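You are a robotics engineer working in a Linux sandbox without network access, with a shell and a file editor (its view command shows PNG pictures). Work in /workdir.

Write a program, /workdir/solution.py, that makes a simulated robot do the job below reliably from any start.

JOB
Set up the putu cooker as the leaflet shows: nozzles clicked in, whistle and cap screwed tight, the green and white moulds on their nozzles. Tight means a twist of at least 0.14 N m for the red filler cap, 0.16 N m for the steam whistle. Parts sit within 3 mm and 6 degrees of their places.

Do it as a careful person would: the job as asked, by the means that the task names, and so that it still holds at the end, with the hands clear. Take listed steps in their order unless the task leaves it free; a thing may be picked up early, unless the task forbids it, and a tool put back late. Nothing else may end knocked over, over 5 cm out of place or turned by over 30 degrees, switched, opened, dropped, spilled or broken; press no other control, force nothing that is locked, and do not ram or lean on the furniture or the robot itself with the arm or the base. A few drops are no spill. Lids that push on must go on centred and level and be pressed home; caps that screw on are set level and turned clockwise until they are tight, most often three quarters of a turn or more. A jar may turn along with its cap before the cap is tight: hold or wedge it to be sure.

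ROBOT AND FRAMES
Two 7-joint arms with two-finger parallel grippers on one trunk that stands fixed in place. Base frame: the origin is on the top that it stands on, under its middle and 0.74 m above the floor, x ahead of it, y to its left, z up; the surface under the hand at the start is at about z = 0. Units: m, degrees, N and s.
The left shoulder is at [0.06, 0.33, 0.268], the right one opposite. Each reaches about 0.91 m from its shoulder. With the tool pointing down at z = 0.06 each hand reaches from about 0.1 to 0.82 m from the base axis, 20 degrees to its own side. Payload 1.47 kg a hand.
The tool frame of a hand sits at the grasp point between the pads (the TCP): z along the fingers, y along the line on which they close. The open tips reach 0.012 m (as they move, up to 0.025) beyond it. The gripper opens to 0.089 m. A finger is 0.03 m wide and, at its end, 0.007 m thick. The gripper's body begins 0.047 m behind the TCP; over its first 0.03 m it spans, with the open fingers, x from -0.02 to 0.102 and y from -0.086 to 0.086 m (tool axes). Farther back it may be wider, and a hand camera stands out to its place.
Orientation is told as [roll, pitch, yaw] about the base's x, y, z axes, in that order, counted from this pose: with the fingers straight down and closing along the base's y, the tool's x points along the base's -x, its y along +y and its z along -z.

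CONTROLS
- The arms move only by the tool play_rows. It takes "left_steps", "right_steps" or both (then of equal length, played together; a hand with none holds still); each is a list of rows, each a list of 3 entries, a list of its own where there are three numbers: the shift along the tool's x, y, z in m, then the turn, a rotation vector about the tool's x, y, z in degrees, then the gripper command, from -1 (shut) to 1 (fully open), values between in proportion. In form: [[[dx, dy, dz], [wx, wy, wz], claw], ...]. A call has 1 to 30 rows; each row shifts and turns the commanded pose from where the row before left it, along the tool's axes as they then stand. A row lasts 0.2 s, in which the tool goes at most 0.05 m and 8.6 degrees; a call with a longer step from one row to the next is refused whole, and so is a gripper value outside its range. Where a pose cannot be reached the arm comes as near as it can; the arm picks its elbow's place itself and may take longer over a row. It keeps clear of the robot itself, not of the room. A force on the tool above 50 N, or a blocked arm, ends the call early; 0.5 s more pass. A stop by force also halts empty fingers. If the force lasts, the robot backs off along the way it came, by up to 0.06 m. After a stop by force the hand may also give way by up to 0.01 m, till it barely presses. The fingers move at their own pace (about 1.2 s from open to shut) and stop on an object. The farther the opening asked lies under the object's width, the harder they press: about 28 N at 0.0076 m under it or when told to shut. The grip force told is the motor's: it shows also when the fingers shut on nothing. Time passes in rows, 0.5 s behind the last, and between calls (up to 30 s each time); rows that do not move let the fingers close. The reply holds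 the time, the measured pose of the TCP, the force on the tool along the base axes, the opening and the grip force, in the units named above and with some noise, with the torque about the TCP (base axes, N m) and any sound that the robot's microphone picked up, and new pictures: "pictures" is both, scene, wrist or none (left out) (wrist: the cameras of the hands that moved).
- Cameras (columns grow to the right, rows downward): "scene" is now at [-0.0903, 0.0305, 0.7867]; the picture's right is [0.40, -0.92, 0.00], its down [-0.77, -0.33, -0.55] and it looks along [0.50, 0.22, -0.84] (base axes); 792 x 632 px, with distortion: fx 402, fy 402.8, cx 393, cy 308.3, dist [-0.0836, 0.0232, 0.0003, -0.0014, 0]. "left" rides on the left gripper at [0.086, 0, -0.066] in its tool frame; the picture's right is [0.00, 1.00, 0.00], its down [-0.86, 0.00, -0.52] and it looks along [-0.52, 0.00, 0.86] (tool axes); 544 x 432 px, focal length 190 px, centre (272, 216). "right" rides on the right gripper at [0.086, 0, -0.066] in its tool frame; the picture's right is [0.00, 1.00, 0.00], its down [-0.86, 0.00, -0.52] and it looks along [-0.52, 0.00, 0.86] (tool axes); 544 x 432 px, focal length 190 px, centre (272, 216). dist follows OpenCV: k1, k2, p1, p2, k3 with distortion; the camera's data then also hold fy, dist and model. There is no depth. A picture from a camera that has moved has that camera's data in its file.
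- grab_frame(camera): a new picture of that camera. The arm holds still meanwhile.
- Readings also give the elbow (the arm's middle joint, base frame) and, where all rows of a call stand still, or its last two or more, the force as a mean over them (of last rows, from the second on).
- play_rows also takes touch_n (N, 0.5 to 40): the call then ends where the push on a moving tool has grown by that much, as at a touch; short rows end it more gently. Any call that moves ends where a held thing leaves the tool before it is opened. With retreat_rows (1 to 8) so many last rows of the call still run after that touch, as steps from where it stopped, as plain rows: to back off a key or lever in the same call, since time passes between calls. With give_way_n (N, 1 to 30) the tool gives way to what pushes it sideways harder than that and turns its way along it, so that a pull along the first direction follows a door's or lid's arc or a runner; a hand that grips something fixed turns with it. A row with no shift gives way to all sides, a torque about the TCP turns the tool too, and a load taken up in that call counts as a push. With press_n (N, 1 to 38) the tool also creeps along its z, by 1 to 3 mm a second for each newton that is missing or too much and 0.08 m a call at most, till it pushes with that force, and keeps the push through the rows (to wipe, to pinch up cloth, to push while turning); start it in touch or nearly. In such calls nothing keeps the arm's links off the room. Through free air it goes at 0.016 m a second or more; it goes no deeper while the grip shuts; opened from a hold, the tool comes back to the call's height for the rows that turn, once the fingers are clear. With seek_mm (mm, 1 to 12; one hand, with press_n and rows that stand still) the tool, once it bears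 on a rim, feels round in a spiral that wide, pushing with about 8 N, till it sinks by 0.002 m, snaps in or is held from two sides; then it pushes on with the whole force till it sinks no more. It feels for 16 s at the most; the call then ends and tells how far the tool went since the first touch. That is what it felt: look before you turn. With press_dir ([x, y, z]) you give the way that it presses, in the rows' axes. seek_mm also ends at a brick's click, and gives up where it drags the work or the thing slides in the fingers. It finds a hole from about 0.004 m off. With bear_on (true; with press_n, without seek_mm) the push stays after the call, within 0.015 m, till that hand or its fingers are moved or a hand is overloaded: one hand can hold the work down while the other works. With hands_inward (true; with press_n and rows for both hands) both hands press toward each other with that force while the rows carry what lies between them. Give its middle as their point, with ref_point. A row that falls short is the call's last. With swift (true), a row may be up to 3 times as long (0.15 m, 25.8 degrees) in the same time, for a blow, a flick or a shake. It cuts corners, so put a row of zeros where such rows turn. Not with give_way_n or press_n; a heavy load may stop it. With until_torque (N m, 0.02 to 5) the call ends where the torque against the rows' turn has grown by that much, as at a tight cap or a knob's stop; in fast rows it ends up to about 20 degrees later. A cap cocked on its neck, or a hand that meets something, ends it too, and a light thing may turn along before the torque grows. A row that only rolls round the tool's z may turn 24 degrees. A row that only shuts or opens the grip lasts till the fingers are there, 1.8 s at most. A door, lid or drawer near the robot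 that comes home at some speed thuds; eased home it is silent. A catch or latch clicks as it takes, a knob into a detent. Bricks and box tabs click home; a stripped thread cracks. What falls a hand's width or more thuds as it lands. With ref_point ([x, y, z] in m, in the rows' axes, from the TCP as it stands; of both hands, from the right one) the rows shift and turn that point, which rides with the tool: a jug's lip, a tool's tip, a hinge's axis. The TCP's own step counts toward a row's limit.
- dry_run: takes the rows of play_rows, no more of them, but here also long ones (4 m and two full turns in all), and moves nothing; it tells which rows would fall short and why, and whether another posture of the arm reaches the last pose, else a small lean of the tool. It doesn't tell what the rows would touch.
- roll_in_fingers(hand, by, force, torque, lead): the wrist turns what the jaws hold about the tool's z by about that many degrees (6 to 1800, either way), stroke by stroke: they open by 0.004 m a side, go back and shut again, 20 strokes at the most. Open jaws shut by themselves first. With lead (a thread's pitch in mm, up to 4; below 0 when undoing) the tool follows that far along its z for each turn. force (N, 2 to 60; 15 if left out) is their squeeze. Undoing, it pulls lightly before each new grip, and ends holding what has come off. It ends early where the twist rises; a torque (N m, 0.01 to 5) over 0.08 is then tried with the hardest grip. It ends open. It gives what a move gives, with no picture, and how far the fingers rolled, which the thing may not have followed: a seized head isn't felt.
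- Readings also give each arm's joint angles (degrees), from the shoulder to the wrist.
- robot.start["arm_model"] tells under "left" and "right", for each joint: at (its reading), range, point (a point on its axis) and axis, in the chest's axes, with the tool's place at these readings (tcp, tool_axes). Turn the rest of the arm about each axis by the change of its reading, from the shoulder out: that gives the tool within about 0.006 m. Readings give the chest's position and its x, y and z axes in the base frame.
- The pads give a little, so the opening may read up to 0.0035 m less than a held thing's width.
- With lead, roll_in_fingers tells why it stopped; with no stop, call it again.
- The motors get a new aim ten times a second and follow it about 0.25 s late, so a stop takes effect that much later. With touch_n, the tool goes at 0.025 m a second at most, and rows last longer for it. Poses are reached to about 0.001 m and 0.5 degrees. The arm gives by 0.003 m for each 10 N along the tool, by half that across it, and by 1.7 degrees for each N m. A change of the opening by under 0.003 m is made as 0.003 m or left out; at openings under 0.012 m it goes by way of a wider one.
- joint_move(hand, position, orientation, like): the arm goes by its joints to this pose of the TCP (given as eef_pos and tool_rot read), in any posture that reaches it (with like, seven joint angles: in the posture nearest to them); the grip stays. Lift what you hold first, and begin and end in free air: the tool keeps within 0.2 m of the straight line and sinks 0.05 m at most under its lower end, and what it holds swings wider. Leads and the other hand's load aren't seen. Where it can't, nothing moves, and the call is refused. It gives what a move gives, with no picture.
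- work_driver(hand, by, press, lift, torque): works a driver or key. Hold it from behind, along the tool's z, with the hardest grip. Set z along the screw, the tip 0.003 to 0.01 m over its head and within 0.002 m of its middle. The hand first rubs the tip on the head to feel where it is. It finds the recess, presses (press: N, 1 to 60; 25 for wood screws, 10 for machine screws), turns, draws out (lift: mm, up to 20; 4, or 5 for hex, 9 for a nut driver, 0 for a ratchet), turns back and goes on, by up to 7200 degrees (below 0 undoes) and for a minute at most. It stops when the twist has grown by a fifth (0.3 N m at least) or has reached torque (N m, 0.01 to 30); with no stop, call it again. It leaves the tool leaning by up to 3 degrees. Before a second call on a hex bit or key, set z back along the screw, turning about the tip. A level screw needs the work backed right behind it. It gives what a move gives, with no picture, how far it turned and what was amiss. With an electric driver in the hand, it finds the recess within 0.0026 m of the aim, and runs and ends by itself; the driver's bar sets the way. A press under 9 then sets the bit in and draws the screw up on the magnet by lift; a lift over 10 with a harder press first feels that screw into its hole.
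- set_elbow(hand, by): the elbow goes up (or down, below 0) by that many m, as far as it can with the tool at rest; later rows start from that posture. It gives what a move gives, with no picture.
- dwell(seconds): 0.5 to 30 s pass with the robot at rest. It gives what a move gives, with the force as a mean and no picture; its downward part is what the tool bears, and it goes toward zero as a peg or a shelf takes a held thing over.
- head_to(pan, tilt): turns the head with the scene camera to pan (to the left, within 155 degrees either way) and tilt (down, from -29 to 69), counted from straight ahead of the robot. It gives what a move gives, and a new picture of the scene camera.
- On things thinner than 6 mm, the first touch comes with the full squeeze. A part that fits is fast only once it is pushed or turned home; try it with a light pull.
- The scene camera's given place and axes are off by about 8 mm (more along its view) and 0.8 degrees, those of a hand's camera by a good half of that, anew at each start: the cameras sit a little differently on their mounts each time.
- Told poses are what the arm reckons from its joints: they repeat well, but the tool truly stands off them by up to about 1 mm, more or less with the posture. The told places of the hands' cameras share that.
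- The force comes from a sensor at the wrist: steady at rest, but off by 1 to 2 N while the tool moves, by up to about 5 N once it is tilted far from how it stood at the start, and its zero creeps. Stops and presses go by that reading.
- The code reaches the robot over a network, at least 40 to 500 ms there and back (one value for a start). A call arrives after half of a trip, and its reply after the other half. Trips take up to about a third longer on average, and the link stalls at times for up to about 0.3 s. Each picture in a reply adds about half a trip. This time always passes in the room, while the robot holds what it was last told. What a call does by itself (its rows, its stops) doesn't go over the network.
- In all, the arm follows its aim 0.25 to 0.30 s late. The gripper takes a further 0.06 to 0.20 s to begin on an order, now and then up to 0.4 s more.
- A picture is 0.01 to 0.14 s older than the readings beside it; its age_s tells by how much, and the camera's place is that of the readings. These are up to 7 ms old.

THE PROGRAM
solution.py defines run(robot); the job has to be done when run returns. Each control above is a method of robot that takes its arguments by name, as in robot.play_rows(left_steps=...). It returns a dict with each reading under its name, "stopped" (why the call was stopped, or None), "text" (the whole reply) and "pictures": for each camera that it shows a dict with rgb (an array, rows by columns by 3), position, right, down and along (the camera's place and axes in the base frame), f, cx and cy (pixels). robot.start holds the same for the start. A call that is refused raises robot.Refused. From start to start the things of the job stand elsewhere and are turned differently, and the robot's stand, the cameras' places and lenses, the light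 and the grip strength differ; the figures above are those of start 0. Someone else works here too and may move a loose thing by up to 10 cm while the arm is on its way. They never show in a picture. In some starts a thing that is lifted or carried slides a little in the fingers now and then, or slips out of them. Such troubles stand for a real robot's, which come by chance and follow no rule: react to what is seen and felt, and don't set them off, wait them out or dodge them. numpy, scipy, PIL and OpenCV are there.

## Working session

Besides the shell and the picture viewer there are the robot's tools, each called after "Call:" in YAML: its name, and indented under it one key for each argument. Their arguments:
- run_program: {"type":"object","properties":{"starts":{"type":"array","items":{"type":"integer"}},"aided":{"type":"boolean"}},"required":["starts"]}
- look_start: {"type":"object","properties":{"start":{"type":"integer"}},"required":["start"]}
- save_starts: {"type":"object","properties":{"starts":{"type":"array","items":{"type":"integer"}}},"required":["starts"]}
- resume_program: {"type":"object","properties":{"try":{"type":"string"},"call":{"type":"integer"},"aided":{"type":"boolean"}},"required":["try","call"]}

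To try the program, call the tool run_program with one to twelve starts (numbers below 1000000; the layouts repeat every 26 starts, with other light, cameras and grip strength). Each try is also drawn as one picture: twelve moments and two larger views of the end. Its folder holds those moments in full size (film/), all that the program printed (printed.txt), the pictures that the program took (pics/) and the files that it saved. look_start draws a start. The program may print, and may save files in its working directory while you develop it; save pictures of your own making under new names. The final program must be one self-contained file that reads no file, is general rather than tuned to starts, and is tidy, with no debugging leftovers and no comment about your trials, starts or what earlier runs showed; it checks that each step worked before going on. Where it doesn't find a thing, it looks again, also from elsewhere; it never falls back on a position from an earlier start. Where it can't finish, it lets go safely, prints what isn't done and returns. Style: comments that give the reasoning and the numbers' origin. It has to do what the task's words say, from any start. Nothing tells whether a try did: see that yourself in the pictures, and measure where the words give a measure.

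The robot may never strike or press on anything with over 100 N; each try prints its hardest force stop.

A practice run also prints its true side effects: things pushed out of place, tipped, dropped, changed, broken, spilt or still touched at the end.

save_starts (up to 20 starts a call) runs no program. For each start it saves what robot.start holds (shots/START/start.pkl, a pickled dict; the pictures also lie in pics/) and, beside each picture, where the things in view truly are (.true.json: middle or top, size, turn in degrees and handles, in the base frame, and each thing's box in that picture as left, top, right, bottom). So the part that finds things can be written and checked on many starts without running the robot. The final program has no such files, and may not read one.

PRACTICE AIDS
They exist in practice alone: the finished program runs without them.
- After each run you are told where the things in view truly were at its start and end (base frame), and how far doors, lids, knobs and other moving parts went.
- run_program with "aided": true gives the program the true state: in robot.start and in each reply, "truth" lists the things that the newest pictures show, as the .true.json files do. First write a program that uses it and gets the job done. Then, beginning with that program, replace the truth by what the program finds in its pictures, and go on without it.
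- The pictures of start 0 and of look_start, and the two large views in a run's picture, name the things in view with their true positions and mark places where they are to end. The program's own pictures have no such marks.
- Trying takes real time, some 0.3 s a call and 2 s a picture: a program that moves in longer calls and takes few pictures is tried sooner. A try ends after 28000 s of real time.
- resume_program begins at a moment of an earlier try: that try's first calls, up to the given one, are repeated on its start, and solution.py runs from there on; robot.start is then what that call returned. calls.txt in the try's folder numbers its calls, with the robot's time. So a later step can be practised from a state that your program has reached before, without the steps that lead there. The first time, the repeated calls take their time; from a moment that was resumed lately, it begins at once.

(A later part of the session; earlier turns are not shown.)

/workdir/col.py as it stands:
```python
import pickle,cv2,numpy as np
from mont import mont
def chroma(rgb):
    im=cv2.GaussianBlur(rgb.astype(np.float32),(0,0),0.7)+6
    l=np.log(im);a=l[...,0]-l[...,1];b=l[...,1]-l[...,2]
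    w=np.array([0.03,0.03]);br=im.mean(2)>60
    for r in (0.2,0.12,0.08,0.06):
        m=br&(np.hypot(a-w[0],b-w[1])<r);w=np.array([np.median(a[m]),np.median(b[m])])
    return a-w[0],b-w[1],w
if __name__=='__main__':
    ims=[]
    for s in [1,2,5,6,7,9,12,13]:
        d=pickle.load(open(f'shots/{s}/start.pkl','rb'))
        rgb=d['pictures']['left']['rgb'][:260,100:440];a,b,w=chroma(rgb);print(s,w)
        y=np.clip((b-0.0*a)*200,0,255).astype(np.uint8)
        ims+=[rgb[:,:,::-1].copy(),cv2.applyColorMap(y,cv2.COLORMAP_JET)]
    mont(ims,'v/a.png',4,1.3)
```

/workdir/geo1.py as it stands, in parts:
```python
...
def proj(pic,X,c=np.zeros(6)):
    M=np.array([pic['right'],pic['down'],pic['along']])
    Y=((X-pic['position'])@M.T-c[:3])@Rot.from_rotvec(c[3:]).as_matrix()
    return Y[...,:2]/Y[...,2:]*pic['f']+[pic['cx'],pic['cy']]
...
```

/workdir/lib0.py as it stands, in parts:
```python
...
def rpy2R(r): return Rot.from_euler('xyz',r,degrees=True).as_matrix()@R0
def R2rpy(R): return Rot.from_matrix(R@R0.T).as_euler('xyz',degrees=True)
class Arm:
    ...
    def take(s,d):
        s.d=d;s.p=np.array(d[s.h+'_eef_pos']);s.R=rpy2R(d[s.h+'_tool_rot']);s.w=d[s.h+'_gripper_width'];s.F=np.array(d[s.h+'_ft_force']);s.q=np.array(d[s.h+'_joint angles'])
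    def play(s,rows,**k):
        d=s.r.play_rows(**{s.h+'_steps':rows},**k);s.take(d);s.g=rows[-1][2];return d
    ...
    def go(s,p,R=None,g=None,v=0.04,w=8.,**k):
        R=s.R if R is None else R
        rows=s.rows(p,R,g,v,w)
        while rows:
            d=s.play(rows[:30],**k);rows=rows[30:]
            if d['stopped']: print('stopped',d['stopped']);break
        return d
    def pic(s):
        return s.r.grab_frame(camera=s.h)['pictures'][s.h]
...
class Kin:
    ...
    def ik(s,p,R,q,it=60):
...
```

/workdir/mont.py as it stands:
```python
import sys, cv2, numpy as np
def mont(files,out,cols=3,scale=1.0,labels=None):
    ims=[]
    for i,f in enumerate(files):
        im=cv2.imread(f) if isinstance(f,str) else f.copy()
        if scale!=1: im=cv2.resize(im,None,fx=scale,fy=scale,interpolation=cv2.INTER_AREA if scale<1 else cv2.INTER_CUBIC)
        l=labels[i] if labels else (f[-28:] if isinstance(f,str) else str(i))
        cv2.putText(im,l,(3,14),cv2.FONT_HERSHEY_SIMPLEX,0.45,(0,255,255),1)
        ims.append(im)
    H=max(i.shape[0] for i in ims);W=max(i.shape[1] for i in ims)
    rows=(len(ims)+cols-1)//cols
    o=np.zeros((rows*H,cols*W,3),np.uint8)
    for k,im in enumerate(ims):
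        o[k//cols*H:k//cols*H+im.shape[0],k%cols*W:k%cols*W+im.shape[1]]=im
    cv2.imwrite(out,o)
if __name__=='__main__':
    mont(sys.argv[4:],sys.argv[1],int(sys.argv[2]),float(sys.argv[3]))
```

View /workdir/v/a.png

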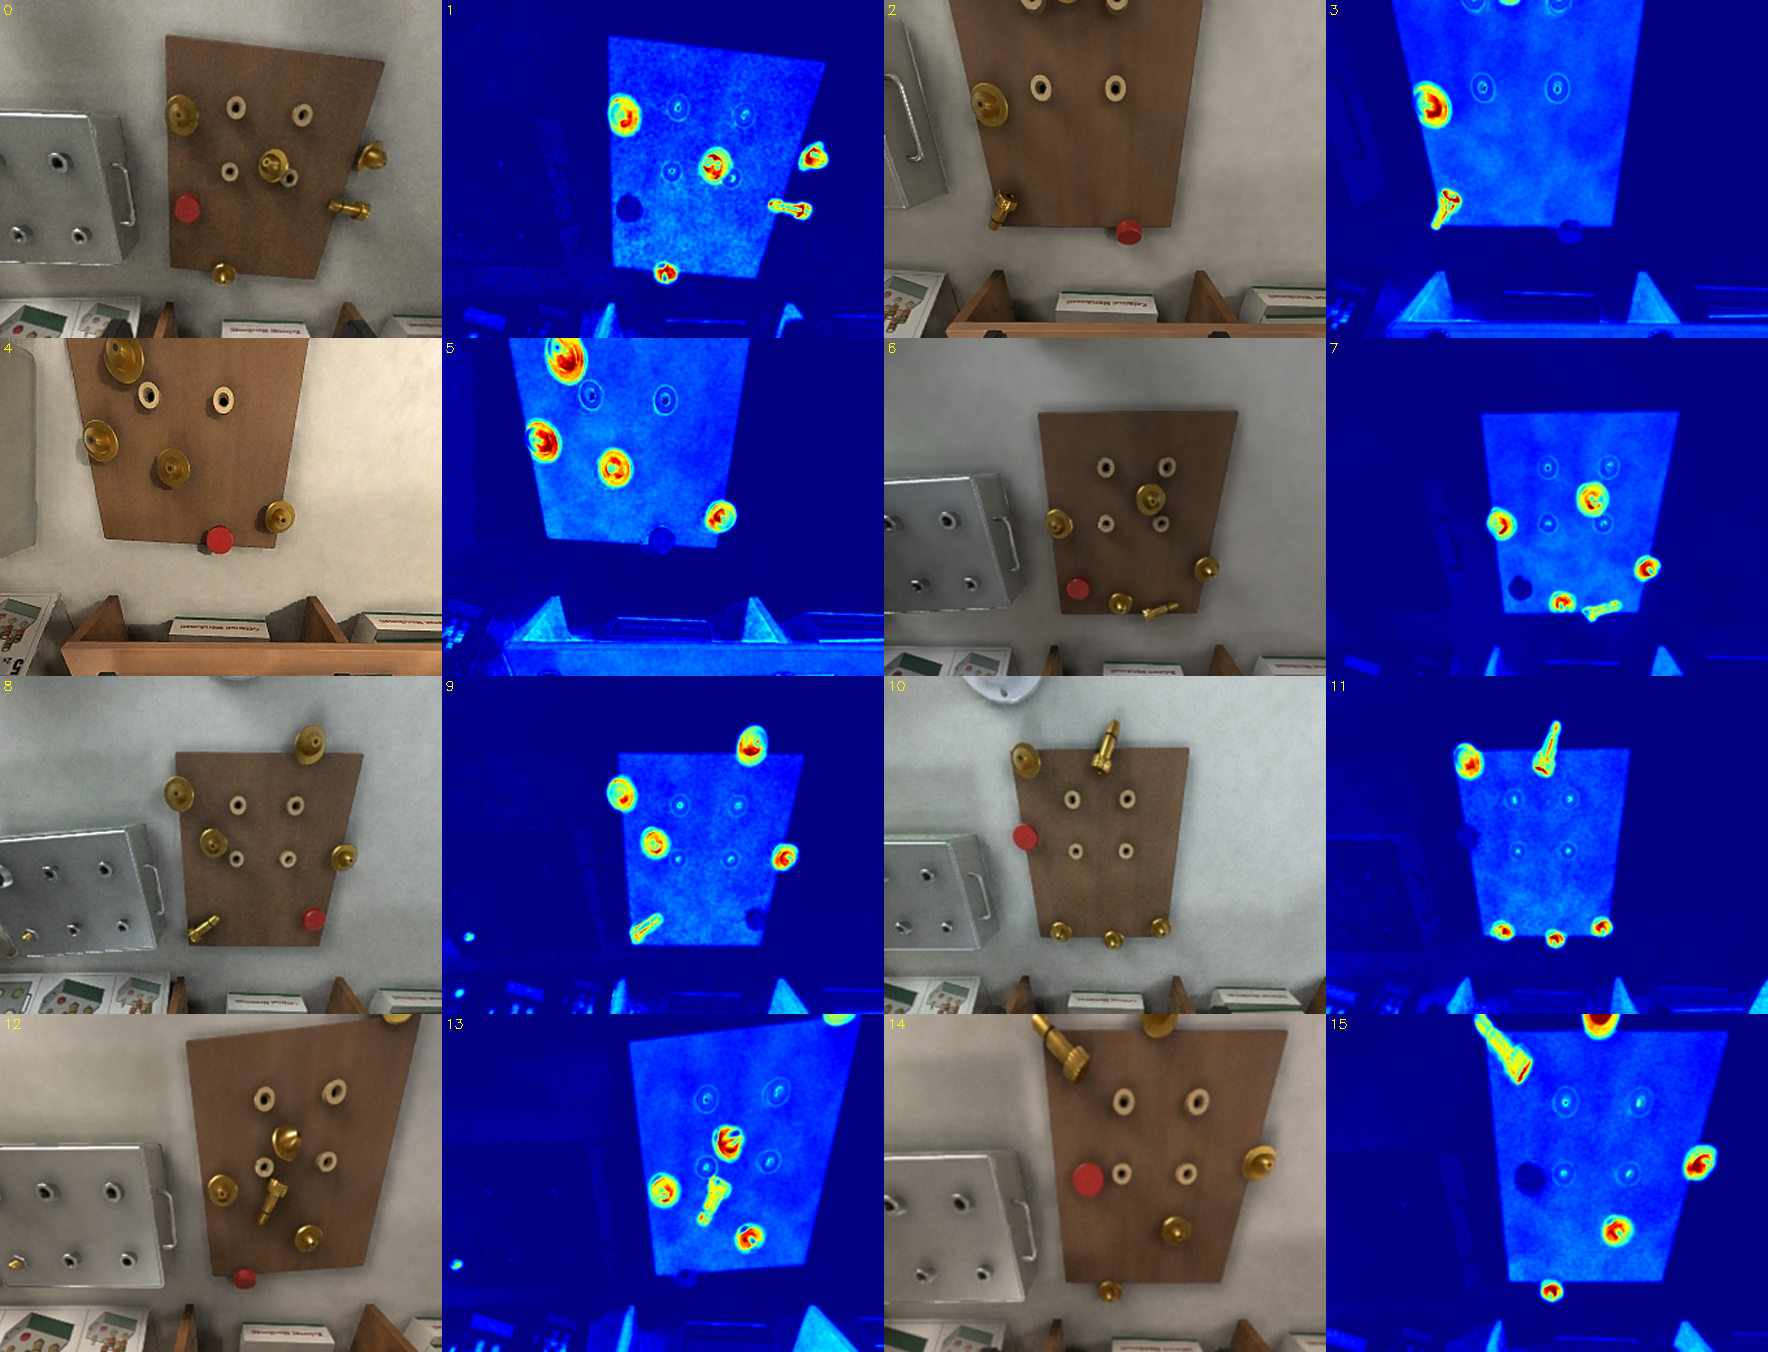

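```bash
cd /workdir; cat > geo3.py <<'E'
import pickle,cv2,numpy as np
from lib0 import *
from col import chroma
from scipy.optimize import least_squares
from scipy.ndimage import map_coordinates
from mont import mont
from geo1 import proj
np.set_printoptions(precision=4,suppress=True,linewidth=150)
D=pickle.load(open('data/cal0.pkl','rb'))[:28]
g=np.load('data/cal0.npy');cal=g[12:18].copy()
zt=np.array([-0.0,0.52,0.86])
M=np.array([D[0]['pic'][k] for k in('right','down','along')]);up=M@[0,0,1.];cal[:3]-=up*0.0125
print(cal)
def campos(pic,c): return pic['position']+c[:3]@np.array([pic['right'],pic['down'],pic['along']])
for d in D:
    a,b,w=chroma(d['pic']['rgb']);d['brass']=np.clip((b-0.5*a-0.2)/0.3,0,1)*(a>-0.05);d['red']=np.clip((a-b-0.3)/0.4,0,1)
    d['im']=cv2.GaussianBlur(d['pic']['rgb'].astype(np.float32),(0,0),0.6)
    m=np.zeros(a.shape,np.uint8)
    cv2.fillPoly(m,[np.array([[0,432],[0,380],[85,335],[170,252],[208,252],[208,432]]),np.array([[544,432],[544,380],[459,335],[374,252],[336,252],[336,432]]),np.array([[0,385],[544,385],[544,432],[0,432]])],1);d['hid']=m
def prof(kind,p):
    if kind=='noz': return np.array([[p[0],0],[p[0],p[1]],[p[2],p[1]],[p[2],p[3]],[p[4],p[3]],[p[4],p[5]],[p[6],p[7]]])
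    if kind=='wh': return np.array([[p[0],0],[p[0],p[1]],[p[2],p[1]],[p[2],p[3]],[p[4],p[3]],[p[4],p[5]-0.001],[p[4]-0.001,p[5]]])
    if kind=='cap': return np.array([[p[0],0],[p[0],p[1]-0.001],[p[0]-0.001,p[1]]])
    if kind=='stud': return np.array([[p[0],0],[p[0],p[1]-0.001],[p[0]-0.001,p[1]]])
PR={'noz':[.004,.011,.02,.014,.012,.027,.0055,.037],'wh':[.0133,.016,.008,.044,.007,.06],'cap':[.0183,.017],'stud':[.004,.012]}
def ax(t,az): t,az=np.radians([t,az]);return np.array([np.sin(t)*np.cos(az),np.sin(t)*np.sin(az),np.cos(t)])
def frame(a):
    return Rot.align_vectors([a],[[0,0,1]])[0].as_matrix()
def outline(pr,o,R,d,c):
    C=(campos(d['pic'],c)-o)@R;rho=np.hypot(*C[:2]);pc=np.arctan2(C[1],C[0]);S=[]
    for i,(r,h) in enumerate(pr):
        for ph in np.linspace(0,2*np.pi,max(12,int(r*3000)),endpoint=False): S.append((i,0,ph,0))
        if i+1<len(pr) and pr[i+1,1]-h>0.002:
            nz=(r-pr[i+1,0])/(pr[i+1,1]-h);k=(r-nz*(C[2]-h))/rho
            if abs(k)<1:
                for sg in(1,-1):
                    for f in np.arange(0.001,pr[i+1,1]-h,0.002)/(pr[i+1,1]-h): S.append((i,f,pc+sg*np.arccos(k),1))
    return np.array(S)
def pts(pr,S,o,R,df=0,dp=0):
    i=S[:,0].astype(int);f=(S[:,1]+df*S[:,3])[:,None];rh=pr[i]*(1-f)+pr[np.minimum(i+1,len(pr)-1)]*f;ph=S[:,2]+dp*(1-S[:,3])
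    return np.c_[rh[:,0]*np.cos(ph),rh[:,0]*np.sin(ph),rh[:,1]]@R.T+o
def mask(pr,o,R,d,c):
    m=np.zeros((432*3,544*3),np.uint8);t=np.linspace(0,2*np.pi,48)
    U=[proj(d['pic'],np.c_[r*np.cos(t),r*np.sin(t),h+0*t]@R.T+o,c) for r,h in pr]
    for a,b in zip(U,U[1:]): cv2.fillConvexPoly(m,cv2.convexHull(((np.vstack([a,b])*3+1)*16).astype(np.int32)),1,shift=4)
    return m
def measure(kind,pr,o,R,d,c,rng):
    if ((o-d['pic']['position'])@d['pic']['along'])<0.05: return None
    S=outline(pr,o,R,d,c);uv=proj(d['pic'],pts(pr,S,o,R),c);t=proj(d['pic'],pts(pr,S,o,R,1e-3,1e-3),c)-uv
    n=np.c_[t[:,1],-t[:,0]];n/=np.linalg.norm(n,axis=1)[:,None]+1e-12
    m=mask(pr,o,R,d,c);at=lambda im,q,k=1:map_coordinates(im,[q[...,1]*k+(k-1)/2,q[...,0]*k+(k-1)/2],order=1 if k==1 else 0,mode='nearest')
    a,b=at(m,uv+.8*n,3).astype(int),at(m,uv-.8*n,3).astype(int);n*=np.where(a>b,-1,1)[:,None]
    ok=(a!=b)&(at(m,uv+3*n,3)==0)&(uv>5).all(1)&(uv<[539,427]).all(1)&(at(d['hid'],uv)==0)
    if kind=='stud': ok&=(S[:,0]>0)|(S[:,1]>0.1)
    if ok.sum()<10: return None
    S,uv,n=S[ok],uv[ok],n[ok];s=np.arange(-rng,rng+.01,.1);Q=uv[:,None]+s[None,:,None]*n[:,None];N=n[:,None]
    B=d['red' if kind=='cap' else 'brass'];step=np.clip((at(B,Q-1.5*N)+at(B,Q-2.5*N)-at(B,Q+1.5*N)-at(B,Q+2.5*N))/2,0,1)
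    gr=np.sqrt(sum((at(d['im'][...,k],Q+.6*N)-at(d['im'][...,k],Q-.6*N))**2 for k in range(3)))
    e=step**2*np.sqrt(gr);k=e.argmax(1);I=np.arange(len(k));ok=(k>0)&(k<len(s)-1)&(step[I,k]>.4)
    return S[ok],Q[I,k][ok],n[ok]
yw=g[2];st=np.array([g[0],g[1],0])+Rot.from_euler('z',yw).apply([0.072,0.043,0.091])
OB=[('noz',[.405,.365,.01],[0,0,1],range(14,26)),('noz',[.473,.493,.01],[0,0,1],range(14,28)),('noz',[.212,.463,.01],[0,0,1],range(14,26)),('cap',[.305,.46,.01],[0,0,1],range(14,26)),
 ('wh',np.array([.162,.557,.011])-0.03*ax(96,42),ax(96,42),range(16,26)),('noz',np.array([.374,.552,.026])-0.0185*ax(123,41),ax(123,41),range(16,28)),('stud',st,[0,0,1],range(14))]
OB=[[k,np.array(o,float),frame(np.array(a,float)),v] for k,o,a,v in OB]
if __name__=='__main__':
  for it,rng in enumerate([8,6,4,3,2.5,2,2,2,2]):
    obs=[(j,i,measure(k,prof(k,PR[k]),o,R,D[i],cal,rng)) for j,(k,o,R,v) in enumerate(OB) for i in v];obs=[x for x in obs if x[2] is not None]
    def unpack(p):
        ob=[[k,o+p[5*j:5*j+3],R@Rot.from_rotvec([p[5*j+3]*30,p[5*j+4]*30,0]).as_matrix() if j in(4,5) else R,v] for j,(k,o,R,v) in enumerate(OB)];n=5*len(OB);pr={}
        for k in PR: pr[k]=np.array(PR[k])+p[n:n+len(PR[k])]*(it>2);n+=len(PR[k])
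        c=cal.copy();c[:3]+=up*p[-1]*(it>2)
        return ob,pr,c
    def res(p):
        ob,pr,c=unpack(p)
        return np.concatenate([((proj(D[i]['pic'],pts(prof(ob[j][0],pr[ob[j][0]]),S,ob[j][1],ob[j][2]),c)-q)*n).sum(1) for j,i,(S,q,n) in obs]+[p*300])
    r=least_squares(res,np.zeros(5*len(OB)+19),loss='cauchy',f_scale=.5 if it>2 else 1.5,x_scale=1e-3,diff_step=None,max_nfev=8);OB,PR,cal=unpack(r.x)
    print(len(r.fun),np.median(np.abs(r.fun)))
  print(PR,cal)
  ims=[]
  for j,(k,o,R,v) in enumerate(OB):
    h=prof(k,PR[k])[-1,1];print(k,o,o+R[:,2]*h/2,o+R[:,2]*h,np.degrees(np.arccos(R[2,2])))
    for i in sorted([i for jj,i,x in obs if jj==j and len(x[0])>25],key=lambda i:np.linalg.norm(D[i]['pic']['position']-o))[:4]:
        c=proj(D[i]['pic'],o+R[:,2]*h/2,cal);m=mask(prof(k,PR[k]),o,R,D[i],cal);im=cv2.resize(D[i]['pic']['rgb'][:,:,::-1],None,fx=3,fy=3,interpolation=cv2.INTER_CUBIC)
        cv2.drawContours(im,cv2.findContours(m,0,1)[0],-1,(255,255,0),1);ims.append(cv2.getRectSubPix(im,(260,260),tuple(c*3)))
  mont(ims,'v/a.png',7)
  print(Rot.from_euler('z',-yw).apply(OB[-1][1]-[g[0],g[1],0]))
E
time python3 geo3.py
```

```text
[ 0.0014 -0.0012 -0.0032 -0.0017 -0.0039 -0.0051]
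5075 0.8922110803361241
5291 0.7686033378506413
5252 0.7521311153823514
5115 0.45864054275137434
5434 0.44891562046990474
5906 0.43874428055406944
6146 0.4382408742470023
6121 0.41553343235137313
6126 0.4103810335177448
{'noz': array([0.0036, 0.0132, 0.0201, 0.0132, 0.0112, 0.0268, 0.0054, 0.0357]), 'wh': array([0.0124, 0.0126, 0.0074, 0.0441, 0.0072, 0.0577]), 'cap': array([0.0185, 0.0155]), 'stud': array([0.0035, 0.0116])} [ 0.0014 -0.0021 -0.0017 -0.0017 -0.0039 -0.0051]
noz [0.4052 0.3663 0.0125] [0.4052 0.3663 0.0304] [0.4052 0.3663 0.0482] 0.0
noz [0.4732 0.4924 0.0122] [0.4732 0.4924 0.03  ] [0.4732 0.4924 0.0478] 0.0
noz [0.2126 0.4632 0.012 ] [0.2126 0.4632 0.0299] [0.2126 0.4632 0.0477] 0.0
cap [0.3055 0.4605 0.0127] [0.3055 0.4605 0.0205] [0.3055 0.4605 0.0283] 0.0
wh [0.146  0.5331 0.0158] [0.1617 0.5571 0.0124] [0.1774 0.581  0.009 ] 96.77525268559617
noz [0.3604 0.5491 0.0376] [0.3745 0.5517 0.027 ] [0.3886 0.5543 0.0165] 126.37397583930415
stud [0.3391 0.2225 0.0928] [0.3391 0.2225 0.0986] [0.3391 0.2225 0.1044] 0.0
[0.072  0.0447 0.0928]
real	0m18.968s
user	0m25.461s
sys	0m0.351s
```

View /workdir/v/a.png

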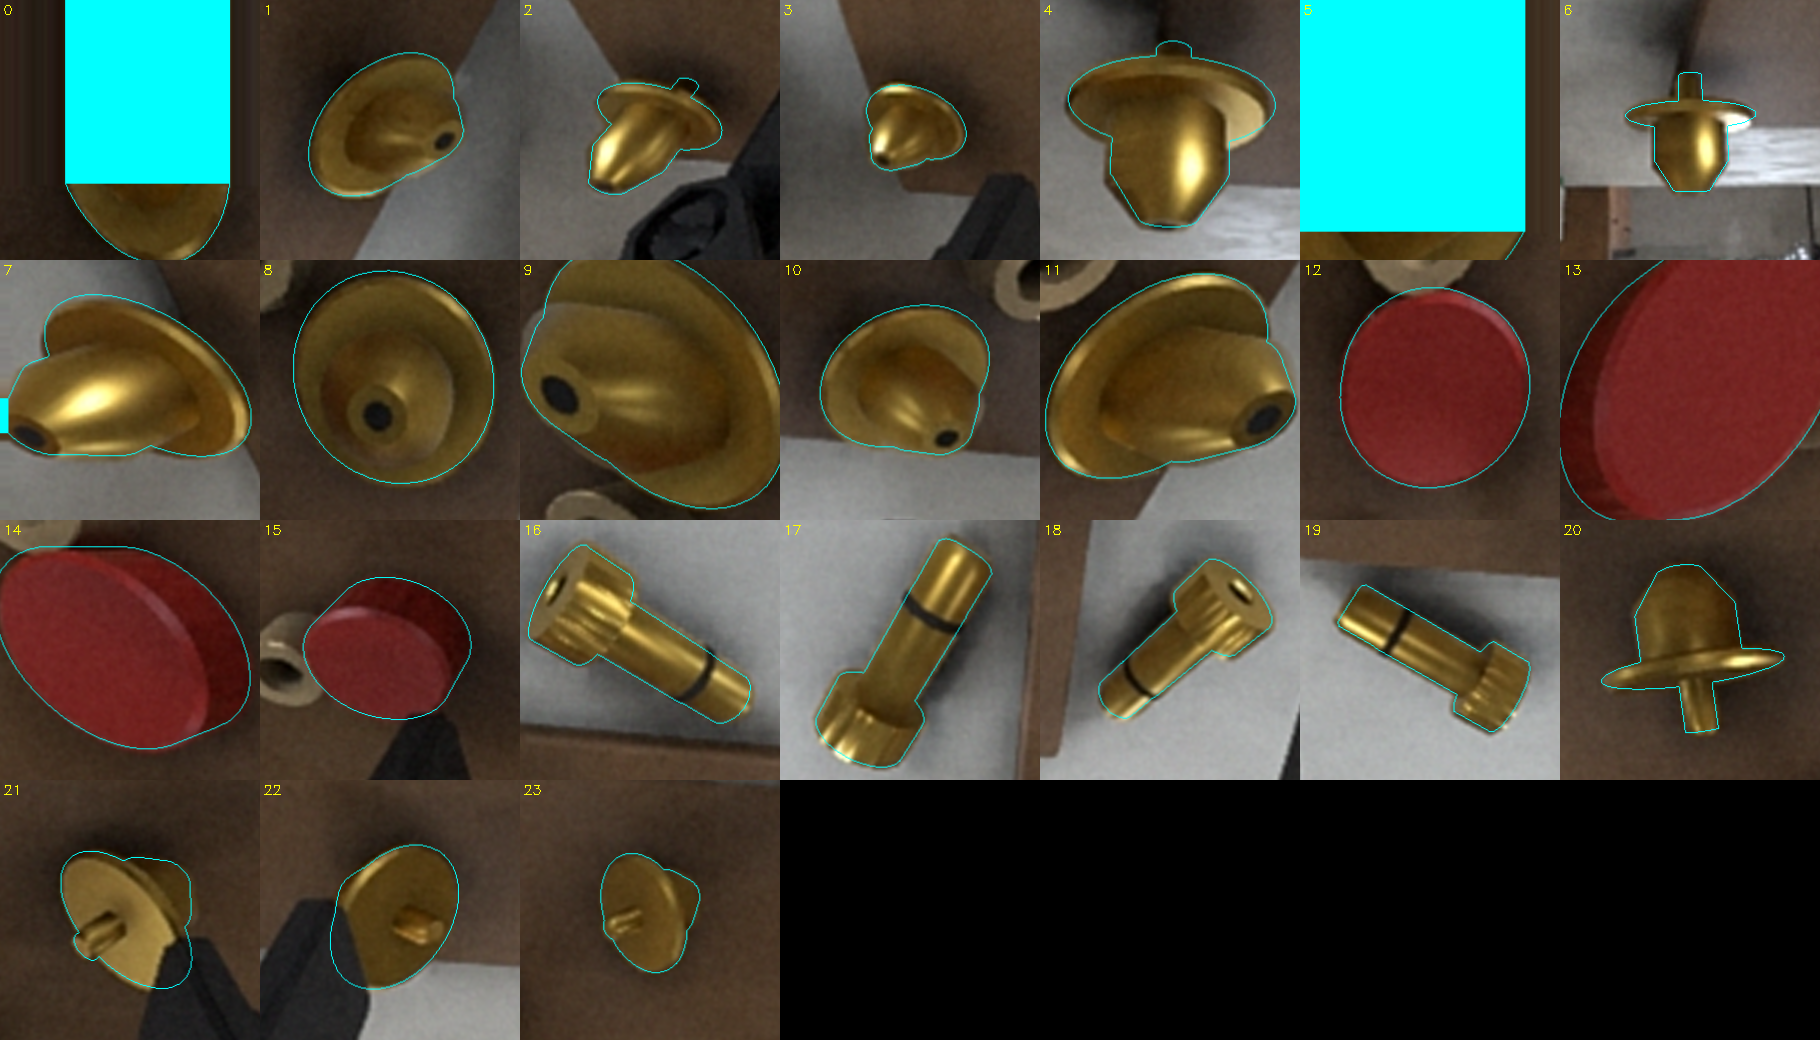

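```bash
cd /workdir; cat >> lib0.py <<'E'
def jm(A,K,p,R):
    p=np.array(p)
    best=None
    b=K.pt[0];az=math.degrees(math.atan2(p[1]-b[1],p[0]-b[0]))*K.ax[0][2]
    for j7 in (-120,0,120):
        q=K.ik(p,R,[az,0,0,130,0,50,j7])
        if q is not None and (best is None or abs(q[2])+abs(q[4])<abs(best[2])+abs(best[4])): best=q
    d=A.r.joint_move(hand=A.h,position=p.tolist(),orientation=R2rpy(R).tolist(),like=best.tolist());A.take(d)
def show(A,tag):
    d=A.d;h=A.h
    extra=[l for l in d['text'].split('\n') if not (l.startswith(('left_','right_','chest','head','time_s')))]
    print(tag,d['time_s'],A.p,d[h+'_tool_rot'],'F',A.F,'T',d[h+'_wrist_torque'],'w',A.w,d[h+'_gripper_force'],'|',d['stopped'],extra)
def truth(A,name,near=None):
    d=A.r.grab_frame(camera=A.h);T=[t for t in d['truth'] if name in t['name']]
    if near is not None: T.sort(key=lambda t:np.linalg.norm(np.array(t['centre'][:2])-near[:2]))
    print('  truth',name,[(t['centre'],t['yaw'],t['tilt'],t['foot_top_z']) for t in T[:1]])
    return np.array(T[0]['centre']) if T else None
def G(w): return w/0.0445-1
def fit(u,v,z=0): return np.array([0.3815,0.1491,0])+Rot.from_euler('z',88.12,degrees=True).apply([u,v,z])
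E
cat lib0.py > solution.py; cat >> solution.py <<'E'
def run(robot):
    L=Arm(robot,'left');Rr=Arm(robot,'right');KL=Kin(robot.start,'left');KR=Kin(robot.start,'right')
    Rr.go([0.30,-0.35,0.3],rpy2R([0,0,0]))
    R=rpy2R([0,0,-90])
    jm(L,KL,[0.305,0.46,0.2],R);L.go([0.305,0.46,0.08],R,g=G(0.06))
    for i in range(2):
        c=truth(L,'cap');L.go([c[0],c[1],0.08],R)
    L.go([c[0],c[1],0.037],R);show(L,'down')
    L.play([[[0,0,0],[0,0,0],-1]]);show(L,'shut');truth(L,'cap')
    L.go([c[0],c[1],0.2],R);show(L,'up');truth(L,'cap')
    n=fit(0.072,-0.042)
    L.go(n+[0,0,0.2],R);L.go(n+[0,0,0.14],R);show(L,'above');truth(L,'cap')
    L.go(n+[0,0,0.10],R,v=0.004,touch_n=4);show(L,'touch');truth(L,'cap')
    L.play([[[0,0,0],[0,0,0],-1]]*5,press_n=8,seek_mm=3);show(L,'seek');truth(L,'cap')
    for i in range(3):
        L.play([[[0,0,0],[0,0,10],-1]]*12,press_n=6,until_torque=0.25);show(L,'turn');truth(L,'cap')
        if L.d['stopped']: break
        L.play([[[0,0,0],[0,0,0],G(0.05)]]);L.play([[[0,0,0],[0,0,-20],G(0.05)]]*6);truth(L,'cap');L.play([[[0,0,0],[0,0,0],-1]]);show(L,'regrip')
    L.take(robot.roll_in_fingers(hand='left',by=720,force=30,torque=0.25,lead=3));show(L,'roll');truth(L,'cap')
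    L.g=G(0.06);L.go(L.p+[0,0,0.08]);truth(L,'cap')
    # nozzle
    jm(L,KL,[0.405,0.365,0.2],R);L.go([0.405,0.365,0.1],R,g=G(0.045))
    c=np.array([0.405,0.365,0])
    for i in range(2):
        c=truth(L,'steam nozzle',c);L.go([c[0],c[1],0.1],R)
    L.go([c[0],c[1],0.051],R);show(L,'down');truth(L,'steam nozzle',c)
    L.play([[[0,0,0],[0,0,0],-1]]);show(L,'shut');truth(L,'steam nozzle',c)
    L.go([c[0],c[1],0.2],R);show(L,'up');truth(L,'steam nozzle',L.p)
    n=fit(0,-0.04)
    L.go(n+[0,0,0.2],R);L.go(n+[0,0,0.15],R);show(L,'above');truth(L,'steam nozzle',L.p)
    L.go(n+[0,0,0.11],R,v=0.004,touch_n=4);show(L,'touch');truth(L,'steam nozzle',L.p)
    for f in (10,20,30,38):
        L.play([[[0,0,0],[0,0,0],-1]]*5,press_n=f);show(L,'press');truth(L,'steam nozzle',L.p)
    L.go(L.p+[0,0,0.003],R,v=0.001,touch_n=3);show(L,'pull');truth(L,'steam nozzle',L.p)
    L.play([[[0,0,0],[0,0,0],G(0.05)]]);L.go(L.p+[0,0,0.08]);truth(L,'steam nozzle',L.p)
    L.go([0.35,0.5,0.3])
    c=np.array([0.38,-0.069,0]);R=rpy2R([0,0,90])
    jm(Rr,KR,[0.38,-0.069,0.25],R);Rr.go(c+[0,0,0.12],R,g=G(0.06))
    for i in range(2):
        c=truth(Rr,'green',c);Rr.go([c[0],c[1],0.12],R)
    Rr.go([c[0],c[1],0.072],R);Rr.play([[[0,0,0],[0,0,0],-1]]);show(Rr,'shut');truth(Rr,'green',c)
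    Rr.go([c[0],c[1],0.25],R);Rr.go(n+[0,0,0.25]);Rr.go(n+[0,0,0.205]);show(Rr,'above');truth(Rr,'green',n)
    Rr.go(n+[0,0,0.16],R,v=0.004,touch_n=4);show(Rr,'touch');truth(Rr,'green',n)
    Rr.play([[[0,0,0],[0,0,0],-1]]*5,press_n=10);show(Rr,'press');truth(Rr,'green',n)
    Rr.play([[[0,0,0],[0,0,0],G(0.055)]]);Rr.go(Rr.p+[0,0,0.08]);truth(Rr,'green',n)
E
```

```text
(no output)
```

Call:
run_program:
  starts: [0]
  aided: true

```text
start 0: the program ran to its end; ended at 147 s after 88 calls; force stops 0; side effects: none; picture: runs/006_start0/film.png
truly, at the start (base frame, m): putu boiler middle [0.381, 0.149, 0.052], turned 88.0 degrees; bamboo mould of green dough middle [0.38, -0.069, 0.042], turned -86.0 degrees; bamboo mould of white dough middle [0.46, -0.064, 0.042], turned -86.0 degrees; bamboo mould of white dough middle [0.465, -0.143, 0.042], turned -86.0 degrees; bamboo mould of green dough middle [0.386, -0.149, 0.042], turned -86.0 degrees; steam nozzle middle [0.405, 0.365, 0.029], turned 83.0 degrees; steam nozzle middle [0.473, 0.493, 0.029], turned 93.0 degrees; steam nozzle middle [0.212, 0.463, 0.029], turned 90.0 degrees; steam nozzle middle [0.32, 0.544, 0.029], turned 48.0 degrees; red filler cap middle [0.305, 0.46, 0.019], turned -83.0 degrees; steam whistle middle [0.195, 0.531, 0.021], turned 69.0 degrees; packed snack box middle [0.651, 0.4, 0.229], turned -90.0 degrees; nozzle board middle [0.329, 0.47, 0.012], turned -95.0 degrees; packed snack box middle [0.655, 0.596, 0.174], turned -87.0 degrees; packed snack box middle [0.661, 0.398, 0.174], turned -92.0 degrees; mould tray middle [0.423, -0.106, 0.007], turned -86.0 degrees
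truly, at the end (base frame, m): putu boiler middle [0.372, 0.152, 0.052], turned 90.0 degrees; bamboo mould of green dough middle [0.513, 0.022, 0.018], turned 165.0 degrees; bamboo mould of white dough middle [0.46, -0.064, 0.042], turned -86.0 degrees; bamboo mould of white dough middle [0.465, -0.144, 0.042], turned -86.0 degrees; bamboo mould of green dough middle [0.385, -0.149, 0.042], turned -86.0 degrees; steam nozzle middle [0.526, 0.096, 0.017], turned 169.0 degrees; steam nozzle middle [0.473, 0.493, 0.029], turned 93.0 degrees; steam nozzle middle [0.212, 0.463, 0.029], turned 90.0 degrees; steam nozzle middle [0.32, 0.544, 0.029], turned 48.0 degrees; red filler cap middle [0.415, 0.224, 0.097], turned 117.0 degrees; steam whistle middle [0.167, 0.555, 0.011], turned -47.0 degrees; nozzle board middle [0.329, 0.47, 0.012], turned -95.0 degrees; packed snack box middle [0.651, 0.4, 0.229], turned -90.0 degrees; packed snack box middle [0.655, 0.596, 0.174], turned -87.0 degrees; mould tray middle [0.423, -0.106, 0.007], turned -86.0 degrees; packed snack box middle [0.661, 0.398, 0.174], turned -92.0 degrees
pped stopped in row 2 (left hand): the force on the tool changed by as much as was asked; the commanded pose now lies on the row's line, as far along as the tool got
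pull 114.3 [0.4226 0.1474 0.1409] [0.0, -0.1, -90.0] F [ 0.2 -0.2  0.4] T [0.04, 0.06, 0.0] w 0.0228 27.8 | stopped in row 2 (left hand): the force on the tool changed by as much as was asked; the commanded pose now lies on the row's line, as far along as the tool got ["left joints allow a turn about the tool's z of: [290.0, -60.0]", "stopped in row 2 (left hand): the force on the tool changed by as much as was asked; the commanded pose now lies on the row's line, as far along as the tool got"]
  truth steam nozzle [([0.423, 0.147, 0.118], 83.0, 0, [0.099, 0.136])]
  truth steam nozzle [([0.509, 0.11, 0.017], 132.0, 35, [-0.01, 0.044])]
  truth green [([0.38, -0.069, 0.042], -86.0, 0, [0.005, 0.079])]
  truth green [([0.38, -0.069, 0.042], -86.0, 0, [0.005, 0.079])]
shut 133.8 [ 0.3802 -0.0693  0.0722] [0.2, 0.1, 90.1] F [-0.2  0.3  0.1] T [-0.02, -0.01, -0.01] w 0.036 27.8 | None ["right joints allow a turn about the tool's z of: [40.0, -300.0]"]
  truth green [([0.38, -0.069, 0.042], -86.0, 0, [0.005, 0.079])]
above 138.6 [0.4221 0.1466 0.2048] [-0.1, -0.1, 90.0] F [-0.1  0.1 -0.4] T [-0.01, -0.03, 0.01] w 0.036 28.0 | None ["right joints allow a turn about the tool's z of: [30.0, -340.0]"]
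  truth green [([0.422, 0.147, 0.175], -86.0, 0, [0.137, 0.212])]
stopped stopped in row 12 (right hand): the force on the tool changed by as much as was asked; the commanded pose now lies on the row's line, as far along as the tool got
touch 142.0 [0.4207 0.1486 0.1659] [0.0, -0.1, 90.1] F [-0.1  0.   0.4] T [0.0, 0.01, -0.01] w 0.036 27.8 | stopped in row 12 (right hand): the force on the tool changed by as much as was asked; the commanded pose now lies on the row's line, as far along as the tool got ["right joints allow a turn about the tool's z of: [30.0, -350.0]", "stopped in row 12 (right hand): the force on the tool changed by as much as was asked; the commanded pose now lies on the row's line, as far along as the tool got"]
  truth green [([0.421, 0.149, 0.136], -86.0, 0, [0.099, 0.173])]
press 143.9 [0.4213 0.1495 0.1662] [0.1, -0.1, 90.1] F [-2.  -3.  10.1] T [-0.16, 0.23, 0.02] w 0.036 28.0 | None ["right joints allow a turn about the tool's z of: [30.0, -350.0]"]
  truth green [([0.421, 0.15, 0.136], -86.0, 0, [0.099, 0.173])]
  truth green [([0.512, 0.019, 0.02], 164.0, 88, [-0.004, 0.043])]
```

```bash
cd /workdir; sed -e "s/[a-z]* joints allow a turn about the tool's z of//; s/the force on the tool changed by as much as was asked; the commanded pose now lies on the row's line, as far along as the tool got/TOUCH/g" runs/006_start0/printed.txt | head -48 | cut -c1-520; cat runs/006_start0/calls.txt | tr '\n' ';' | cut -c1-900
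```

```text
  truth cap [([0.368, 0.47, 0.019], -89.0, 0, [0.01, 0.027])]
  truth cap [([0.384, 0.472, 0.019], -89.0, 0, [0.01, 0.027])]
down 10.3 [0.383  0.4721 0.0368] [-0.2, -0.4, -89.8] F [-0.1  0.  -0.1] T [-0.01, -0.01, 0.0] w 0.0601 0.0 | None [": [240.0, -110.0]"]
shut 12.3 [0.3831 0.4722 0.0372] [-0.2, -0.4, -89.8] F [ 0.2 -0.1  0.3] T [0.02, 0.03, 0.0] w 0.0368 27.4 | None [": [240.0, -110.0]"]
  truth cap [([0.383, 0.472, 0.019], -89.0, 0, [0.01, 0.027])]
up 14.3 [0.3835 0.4713 0.2008] [0.2, -0.1, -89.8] F [ 0.1 -0.3  0. ] T [0.05, 0.01, 0.0] w 0.0368 27.6 | None [": [290.0, -160.0]"]
  truth cap [([0.384, 0.471, 0.182], -89.0, 0, [0.173, 0.191])]
above 19.2 [0.4251 0.2191 0.1405] [-0.2, 0.2, -90.2] F [ 0.1 -0.1  0.1] T [0.01, 0.0, 0.0] w 0.0368 26.8 | None [": [280.0, -110.0]"]
  truth cap [([0.425, 0.219, 0.122], -89.0, 1, [0.113, 0.13])]
stopped stopped in row 7 (left hand): TOUCH
touch 21.5 [0.4257 0.2194 0.1201] [-0.2, 0.1, -90.1] F [0.2 0.2 0.8] T [-0.05, 0.02, 0.01] w 0.0368 27.0 | stopped in row 7 (left hand): TOUCH [": [280.0, -70.0]", "stopped in row 7 (left hand): TOUCH"]
  truth cap [([0.426, 0.22, 0.101], -90.0, 0, [0.093, 0.11])]
seek 38.9 [0.422  0.2195 0.1183] [0.4, 0.3, -93.5] F [ 4.  -0.8 10.6] T [-0.04, 0.04, 0.03] w 0.0368 26.9 | None [": [280.0, -110.0]", 'the left tool went since the first touch: [-0.0039, 0.0, -0.0017]']
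  truth cap [([0.422, 0.22, 0.101], -95.0, 0, [0.093, 0.11])]
turn 42.2 [0.4219 0.2195 0.1175] [-0.1, 0.6, 147.6] F [ 6.5 -1.6  5.5] T [-0.08, 0.02, 0.02] w 0.0368 26.8 | None [": [160.0, -230.0]"]
  truth cap [([0.422, 0.22, 0.1], 146.0, 0, [0.092, 0.109])]
  truth cap [([0.422, 0.22, 0.1], 146.0, 0, [0.092, 0.109])]
regrip 47.6 [0.4198 0.2203 0.1135] [0.3, 0.2, -92.3] F [ 6.4  0.6 -0.1] T [0.09, -0.06, 0.0] w 0.0368 27.9 | None [": [280.0, -110.0]"]
turn 50.6 [0.4199 0.22   0.1125] [0.0, 0.2, 147.8] F [3.8 0.1 5.1] T [-0.12, -0.06, 0.02] w 0.0368 27.8 | None [": [160.0, -190.0]"]
  truth cap [([0.42, 0.22, 0.099], 25.0, 0, [0.091, 0.108])]
  truth cap [([0.42, 0.22, 0.099], 25.0, 0, [0.091, 0.108])]
regrip 55.9 [0.4192 0.2203 0.1104] [0.1, 0.3, -92.4] F [3.  0.  2.3] T [-0.03, -0.07, -0.01] w 0.0368 27.9 | None [": [280.0, -70.0]"]
turn 58.3 [0.419  0.2202 0.1103] [0.0, 0.1, -143.7] F [0.6 0.  0.8] T [0.02, 0.03, -0.02] w 0.0368 28.1 | stopped in row 6 (left hand): the torque grew by the amount asked; the commanded pose is now the measured one [": [230.0, -130.0]", 'stopped in row 6 (left hand): the torque grew by the amount asked; the commanded pose is now the measured one']
  truth cap [([0.419, 0.22, 0.099], -27.0, 0, [0.09, 0.107])]
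roll 87.8 [0.4188 0.2214 0.1103] [-0.1, 0.0, 119.9] F [0.1 0.  0.3] T [-0.01, 0.01, 0.0] w 0.0547 0.0 | the twist at the wrist rose to the torque asked for ['fingers rolled: 199.0', 'strokes: 4', 'stopped: the twist at the wrist rose to the torque asked for']
  truth cap [([0.418, 0.222, 0.097], 117.0, 0, [0.089, 0.106])]
  truth cap [([0.418, 0.222, 0.097], 117.0, 0, [0.089, 0.106])]
  truth steam nozzle [([0.405, 0.365, 0.029], 83.0, 0, [0.01, 0.047])]
  truth steam nozzle [([0.405, 0.365, 0.029], 83.0, 0, [0.01, 0.047])]
down 97.1 [0.405  0.3652 0.0515] [-0.1, -0.3, -90.1] F [ 0.2 -0.2  0.4] T [0.03, 0.02, 0.0] w 0.0448 0.0 | None [": [260.0, -90.0]"]
  truth steam nozzle [([0.405, 0.365, 0.029], 83.0, 0, [0.01, 0.047])]
shut 99.0 [0.4052 0.365  0.0517] [-0.2, 0.1, -90.2] F [-0.2 -0.1  1.3] T [0.03, 0.01, -0.01] w 0.0228 27.7 | None [": [260.0, -90.0]"]
  truth steam nozzle [([0.405, 0.365, 0.028], 83.0, 0, [0.01, 0.047])]
up 100.8 [0.4045 0.3654 0.2001] [-0.1, -0.1, -90.1] F [ 0.7 -0.2 -0.4] T [0.01, 0.1, -0.01] w 0.0228 28.0 | None [": [310.0, -100.0]"]
  truth steam nozzle [([0.405, 0.365, 0.177], 83.0, 0, [0.158, 0.195])]
above 104.0 [0.4218 0.1477 0.1496] [0.3, -0.1, -90.0] F [ 0.1  0.  -0.2] T [0.01, 0.02, -0.01] w 0.0228 28.1 | None [": [290.0, -60.0]"]
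  truth steam nozzle [([0.421, 0.148, 0.126], 83.0, 0, [0.108, 0.145])]
stopped stopped in row 4 (left hand): TOUCH
touch 105.6 [0.4216 0.1478 0.141 ] [0.2, -0.1, -90.0] F [-0.3 -0.2  0.9] T [0.02, 0.04, 0.0] w 0.0228 28.1 | stopped in row 4 (left hand): TOUCH [": [290.0, -60.0]", "stopped in row 4 (left hand): TOUCH"]
  truth steam nozzle [([0.422, 0.148, 0.118], 83.0, 0, [0.099, 0.136])]
press 107.5 [0.422  0.1476 0.141 ] [0.4, -0.1, -90.0] F [-2.   0.8  9.6] T [0.08, 0.13, 0.01] w 0.0228 27.9 | None [": [290.0, -60.0]"]
  truth steam nozzle [([0.422, 0.148, 0.118], 83.0, 0, [0.099, 0.136])]
press 109.3 [0.4222 0.1477 0.1409] [0.3, -0.1, -90.0] F [-6.2  2.6 18.7] T [0.17, 0.3, 0.0] w 0.0228 28.1 | None [": [290.0, -60.0]"]
  truth steam nozzle [([0.422, 0.148, 0.118], 83.0, 0, [0.099, 0.136])]
press 111.2 [0.4234 0.1468 0.1408] [0.2, 0.0, -90.0] F [-9.8  4.2 29.2] T [0.23, 0.49, 0.01] w 0.0228 27.9 | None [": [290.0, -60.0]"]
  truth steam nozzle [([0.423, 0.147, 0.118], 83.0, 0, [0.099, 0.136])]
press 113.0 [0.4234 0.1468 0.1407] [0.3, 0.0, -90.0] F [-12.2   5.7  37. ] T [0.25, 0.57, 0.02] w 0.0228 28.3 | None [": [290.0, -60.0]"]
  truth steam nozzle [([0.423, 0.147, 0.118], 83.0, 0, [0.099, 0.136])]
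1 3.0 s play_rows;2 5.5 s joint_move;3 6.9 s play_rows;4 7.0 s grab_frame;5 8.2 s play_rows;6 8.3 s grab_frame;7 9.2 s play_rows;8 10.3 s play_rows;9 12.3 s play_rows;10 12.4 s grab_frame;11 14.3 s play_rows;12 14.4 s grab_frame;13 17.3 s play_rows;14 19.2 s play_rows;15 19.3 s grab_frame;16 21.5 s play_rows;17 21.6 s grab_frame;18 38.9 s play_rows;19 39.0 s grab_frame;20 42.2 s play_rows;21 42.3 s grab_frame;22 44.0 s play_rows;23 45.9 s play_rows;24 46.0 s grab_frame;25 47.6 s play_rows;26 50.6 s play_rows;27 50.8 s grab_frame;28 52.5 s play_rows;29 54.4 s play_rows;30 54.5 s grab_frame;31 55.9 s play_rows;32 58.3 s play_rows;33 58.4 s grab_frame;34 87.8 s roll_in_fingers;35 88.0 s grab_frame;36 89.1 s play_rows;37 89.2 s grab_frame;38 92.7 s joint_move;39 93.9 s play_rows;40 94.1 s grab_frame;41 95.0 s play_rows;42 95.1 s grab_frame;43 96.0 s play_rows;44 97.1 s play_rows;45 97.2 s gr
```

```bash
cd /workdir; python3 - <<'E'
import json,numpy as np
for s in range(16):
    th={}
    for c in ['scene','left','right']:
        for t in json.load(open(f'/workdir/shots/{s}/pics/000_{c}.true.json'))['things']:
            th[(t['name'],tuple(t['centre']))]=t
    o=[]
    for (n,c),t in sorted(th.items()):
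        if n in('steam nozzle','steam whistle','red filler cap'):
            l=np.hypot(c[0]-.06,c[1]-.33);r=np.hypot(c[0]-.06,c[1]+.33)
            if l<0.25 or c[0]>0.475: o.append(f"{n.split()[-1][:3]}({c[0]:.2f},{c[1]:.2f}) L{l:.2f} R{r:.2f} t{t['tilt']}")
    sn=[c for (n,c) in th if 'snack' in n or 'leaf' in n]
    print(s,sum(n=='steam nozzle' for n,c in th),'back',min([c[0] for c in sn]),o)
E
cat lib0.py > solution.py; cat >> solution.py <<'E'
def run(robot):
    L=Arm(robot,'left');Rr=Arm(robot,'right');KL=Kin(robot.start,'left');KR=Kin(robot.start,'right')
    Rr.go([0.30,-0.35,0.3],rpy2R([0,0,0]))
    R=rpy2R([0,0,-90]);jm(L,KL,[0.4,0.3,0.2],R);p0=L.p.copy();print('jm',L.p,L.d['left_tool_rot'])
    def dw(t):
        L.take(robot.dwell(seconds=0.5));print('   dwell',L.p,L.d['left_tool_rot'])
    dw(1);dw(1)
    for st in ([0,0.04,0],[0,0,0.03],[0.04,0,0],[0.0005,0,0],[0.0005,0,0],[0,0.0005,0],[0,-0.001,0],[0,0,0.0005]):
        L.play([[st,[0,0,0],1]]);print(st,L.p,L.d['left_tool_rot']);dw(1);dw(1)
    L.go([0.4,0.45,0.25],R)
    for x,y in ((0.18,0.33),(0.21,0.33),(0.24,0.33)):
      for yaw in (180,135,90):
        for lean in (0,20):
          Rt=Rot.from_euler('y',lean,degrees=True).as_matrix()@rpy2R([0,0,yaw])
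          rows=L.rows([x,y,0.25],Rt,v=1,w=300)
          rows.append([(Rt.T@[0,0,-0.21]).tolist(),[0,0,0],1])
          if yaw==180: rows[0][1]=rows[0][1]
          d=robot.dry_run(left_steps=rows);print(x,yaw,lean,d['text'][:330].replace('\n',' '))
    print(d.keys())
E
```

```text
0 4 back 0.651 ['noz(0.21,0.46) L0.20 R0.81 t0', 'whi(0.20,0.53) L0.24 R0.87 t97']
1 4 back 0.651 ['noz(0.27,0.23) L0.23 R0.60 t0', 'noz(0.48,0.28) L0.43 R0.74 t0']
2 3 back 0.642 ['cap(0.49,0.44) L0.44 R0.88 t30', 'noz(0.20,0.26) L0.16 R0.61 t0', 'noz(0.24,0.37) L0.18 R0.72 t0']
3 4 back 0.648 ['noz(0.19,0.53) L0.23 R0.87 t0', 'whi(0.49,0.36) L0.43 R0.81 t111']
4 4 back 0.648 ['whi(0.18,0.39) L0.13 R0.73 t83']
5 4 back 0.651 ['noz(0.28,0.26) L0.23 R0.63 t0', 'whi(0.18,0.34) L0.12 R0.68 t104']
6 4 back 0.65 []
7 4 back 0.642 ['noz(0.18,0.42) L0.16 R0.77 t0', 'noz(0.24,0.25) L0.19 R0.61 t0', 'noz(0.30,0.30) L0.24 R0.67 t0']
8 4 back 0.483 []
9 4 back 0.651 ['cap(0.28,0.33) L0.22 R0.70 t0', 'noz(0.18,0.35) L0.13 R0.69 t0', 'whi(0.17,0.46) L0.17 R0.80 t106']
10 4 back 0.641 ['cap(0.21,0.23) L0.18 R0.58 t0', 'whi(0.21,0.35) L0.15 R0.70 t97']
11 4 back 0.655 ['noz(0.23,0.33) L0.18 R0.69 t0']
12 4 back 0.651 ['cap(0.50,0.28) L0.44 R0.75 t32', 'noz(0.18,0.42) L0.15 R0.76 t0', 'noz(0.30,0.32) L0.24 R0.69 t35']
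13 4 back 0.651 ['noz(0.18,0.32) L0.12 R0.66 t0', 'noz(0.49,0.27) L0.44 R0.74 t0', 'whi(0.21,0.22) L0.18 R0.57 t97']
14 4 back 0.651 ['noz(0.18,0.44) L0.16 R0.78 t0', 'noz(0.28,0.40) L0.23 R0.76 t0', 'noz(0.30,0.31) L0.25 R0.69 t0']
15 4 back 0.646 ['cap(0.48,0.42) L0.43 R0.86 t0', 'noz(0.18,0.42) L0.15 R0.76 t0', 'noz(0.49,0.31) L0.43 R0.77 t0']
```

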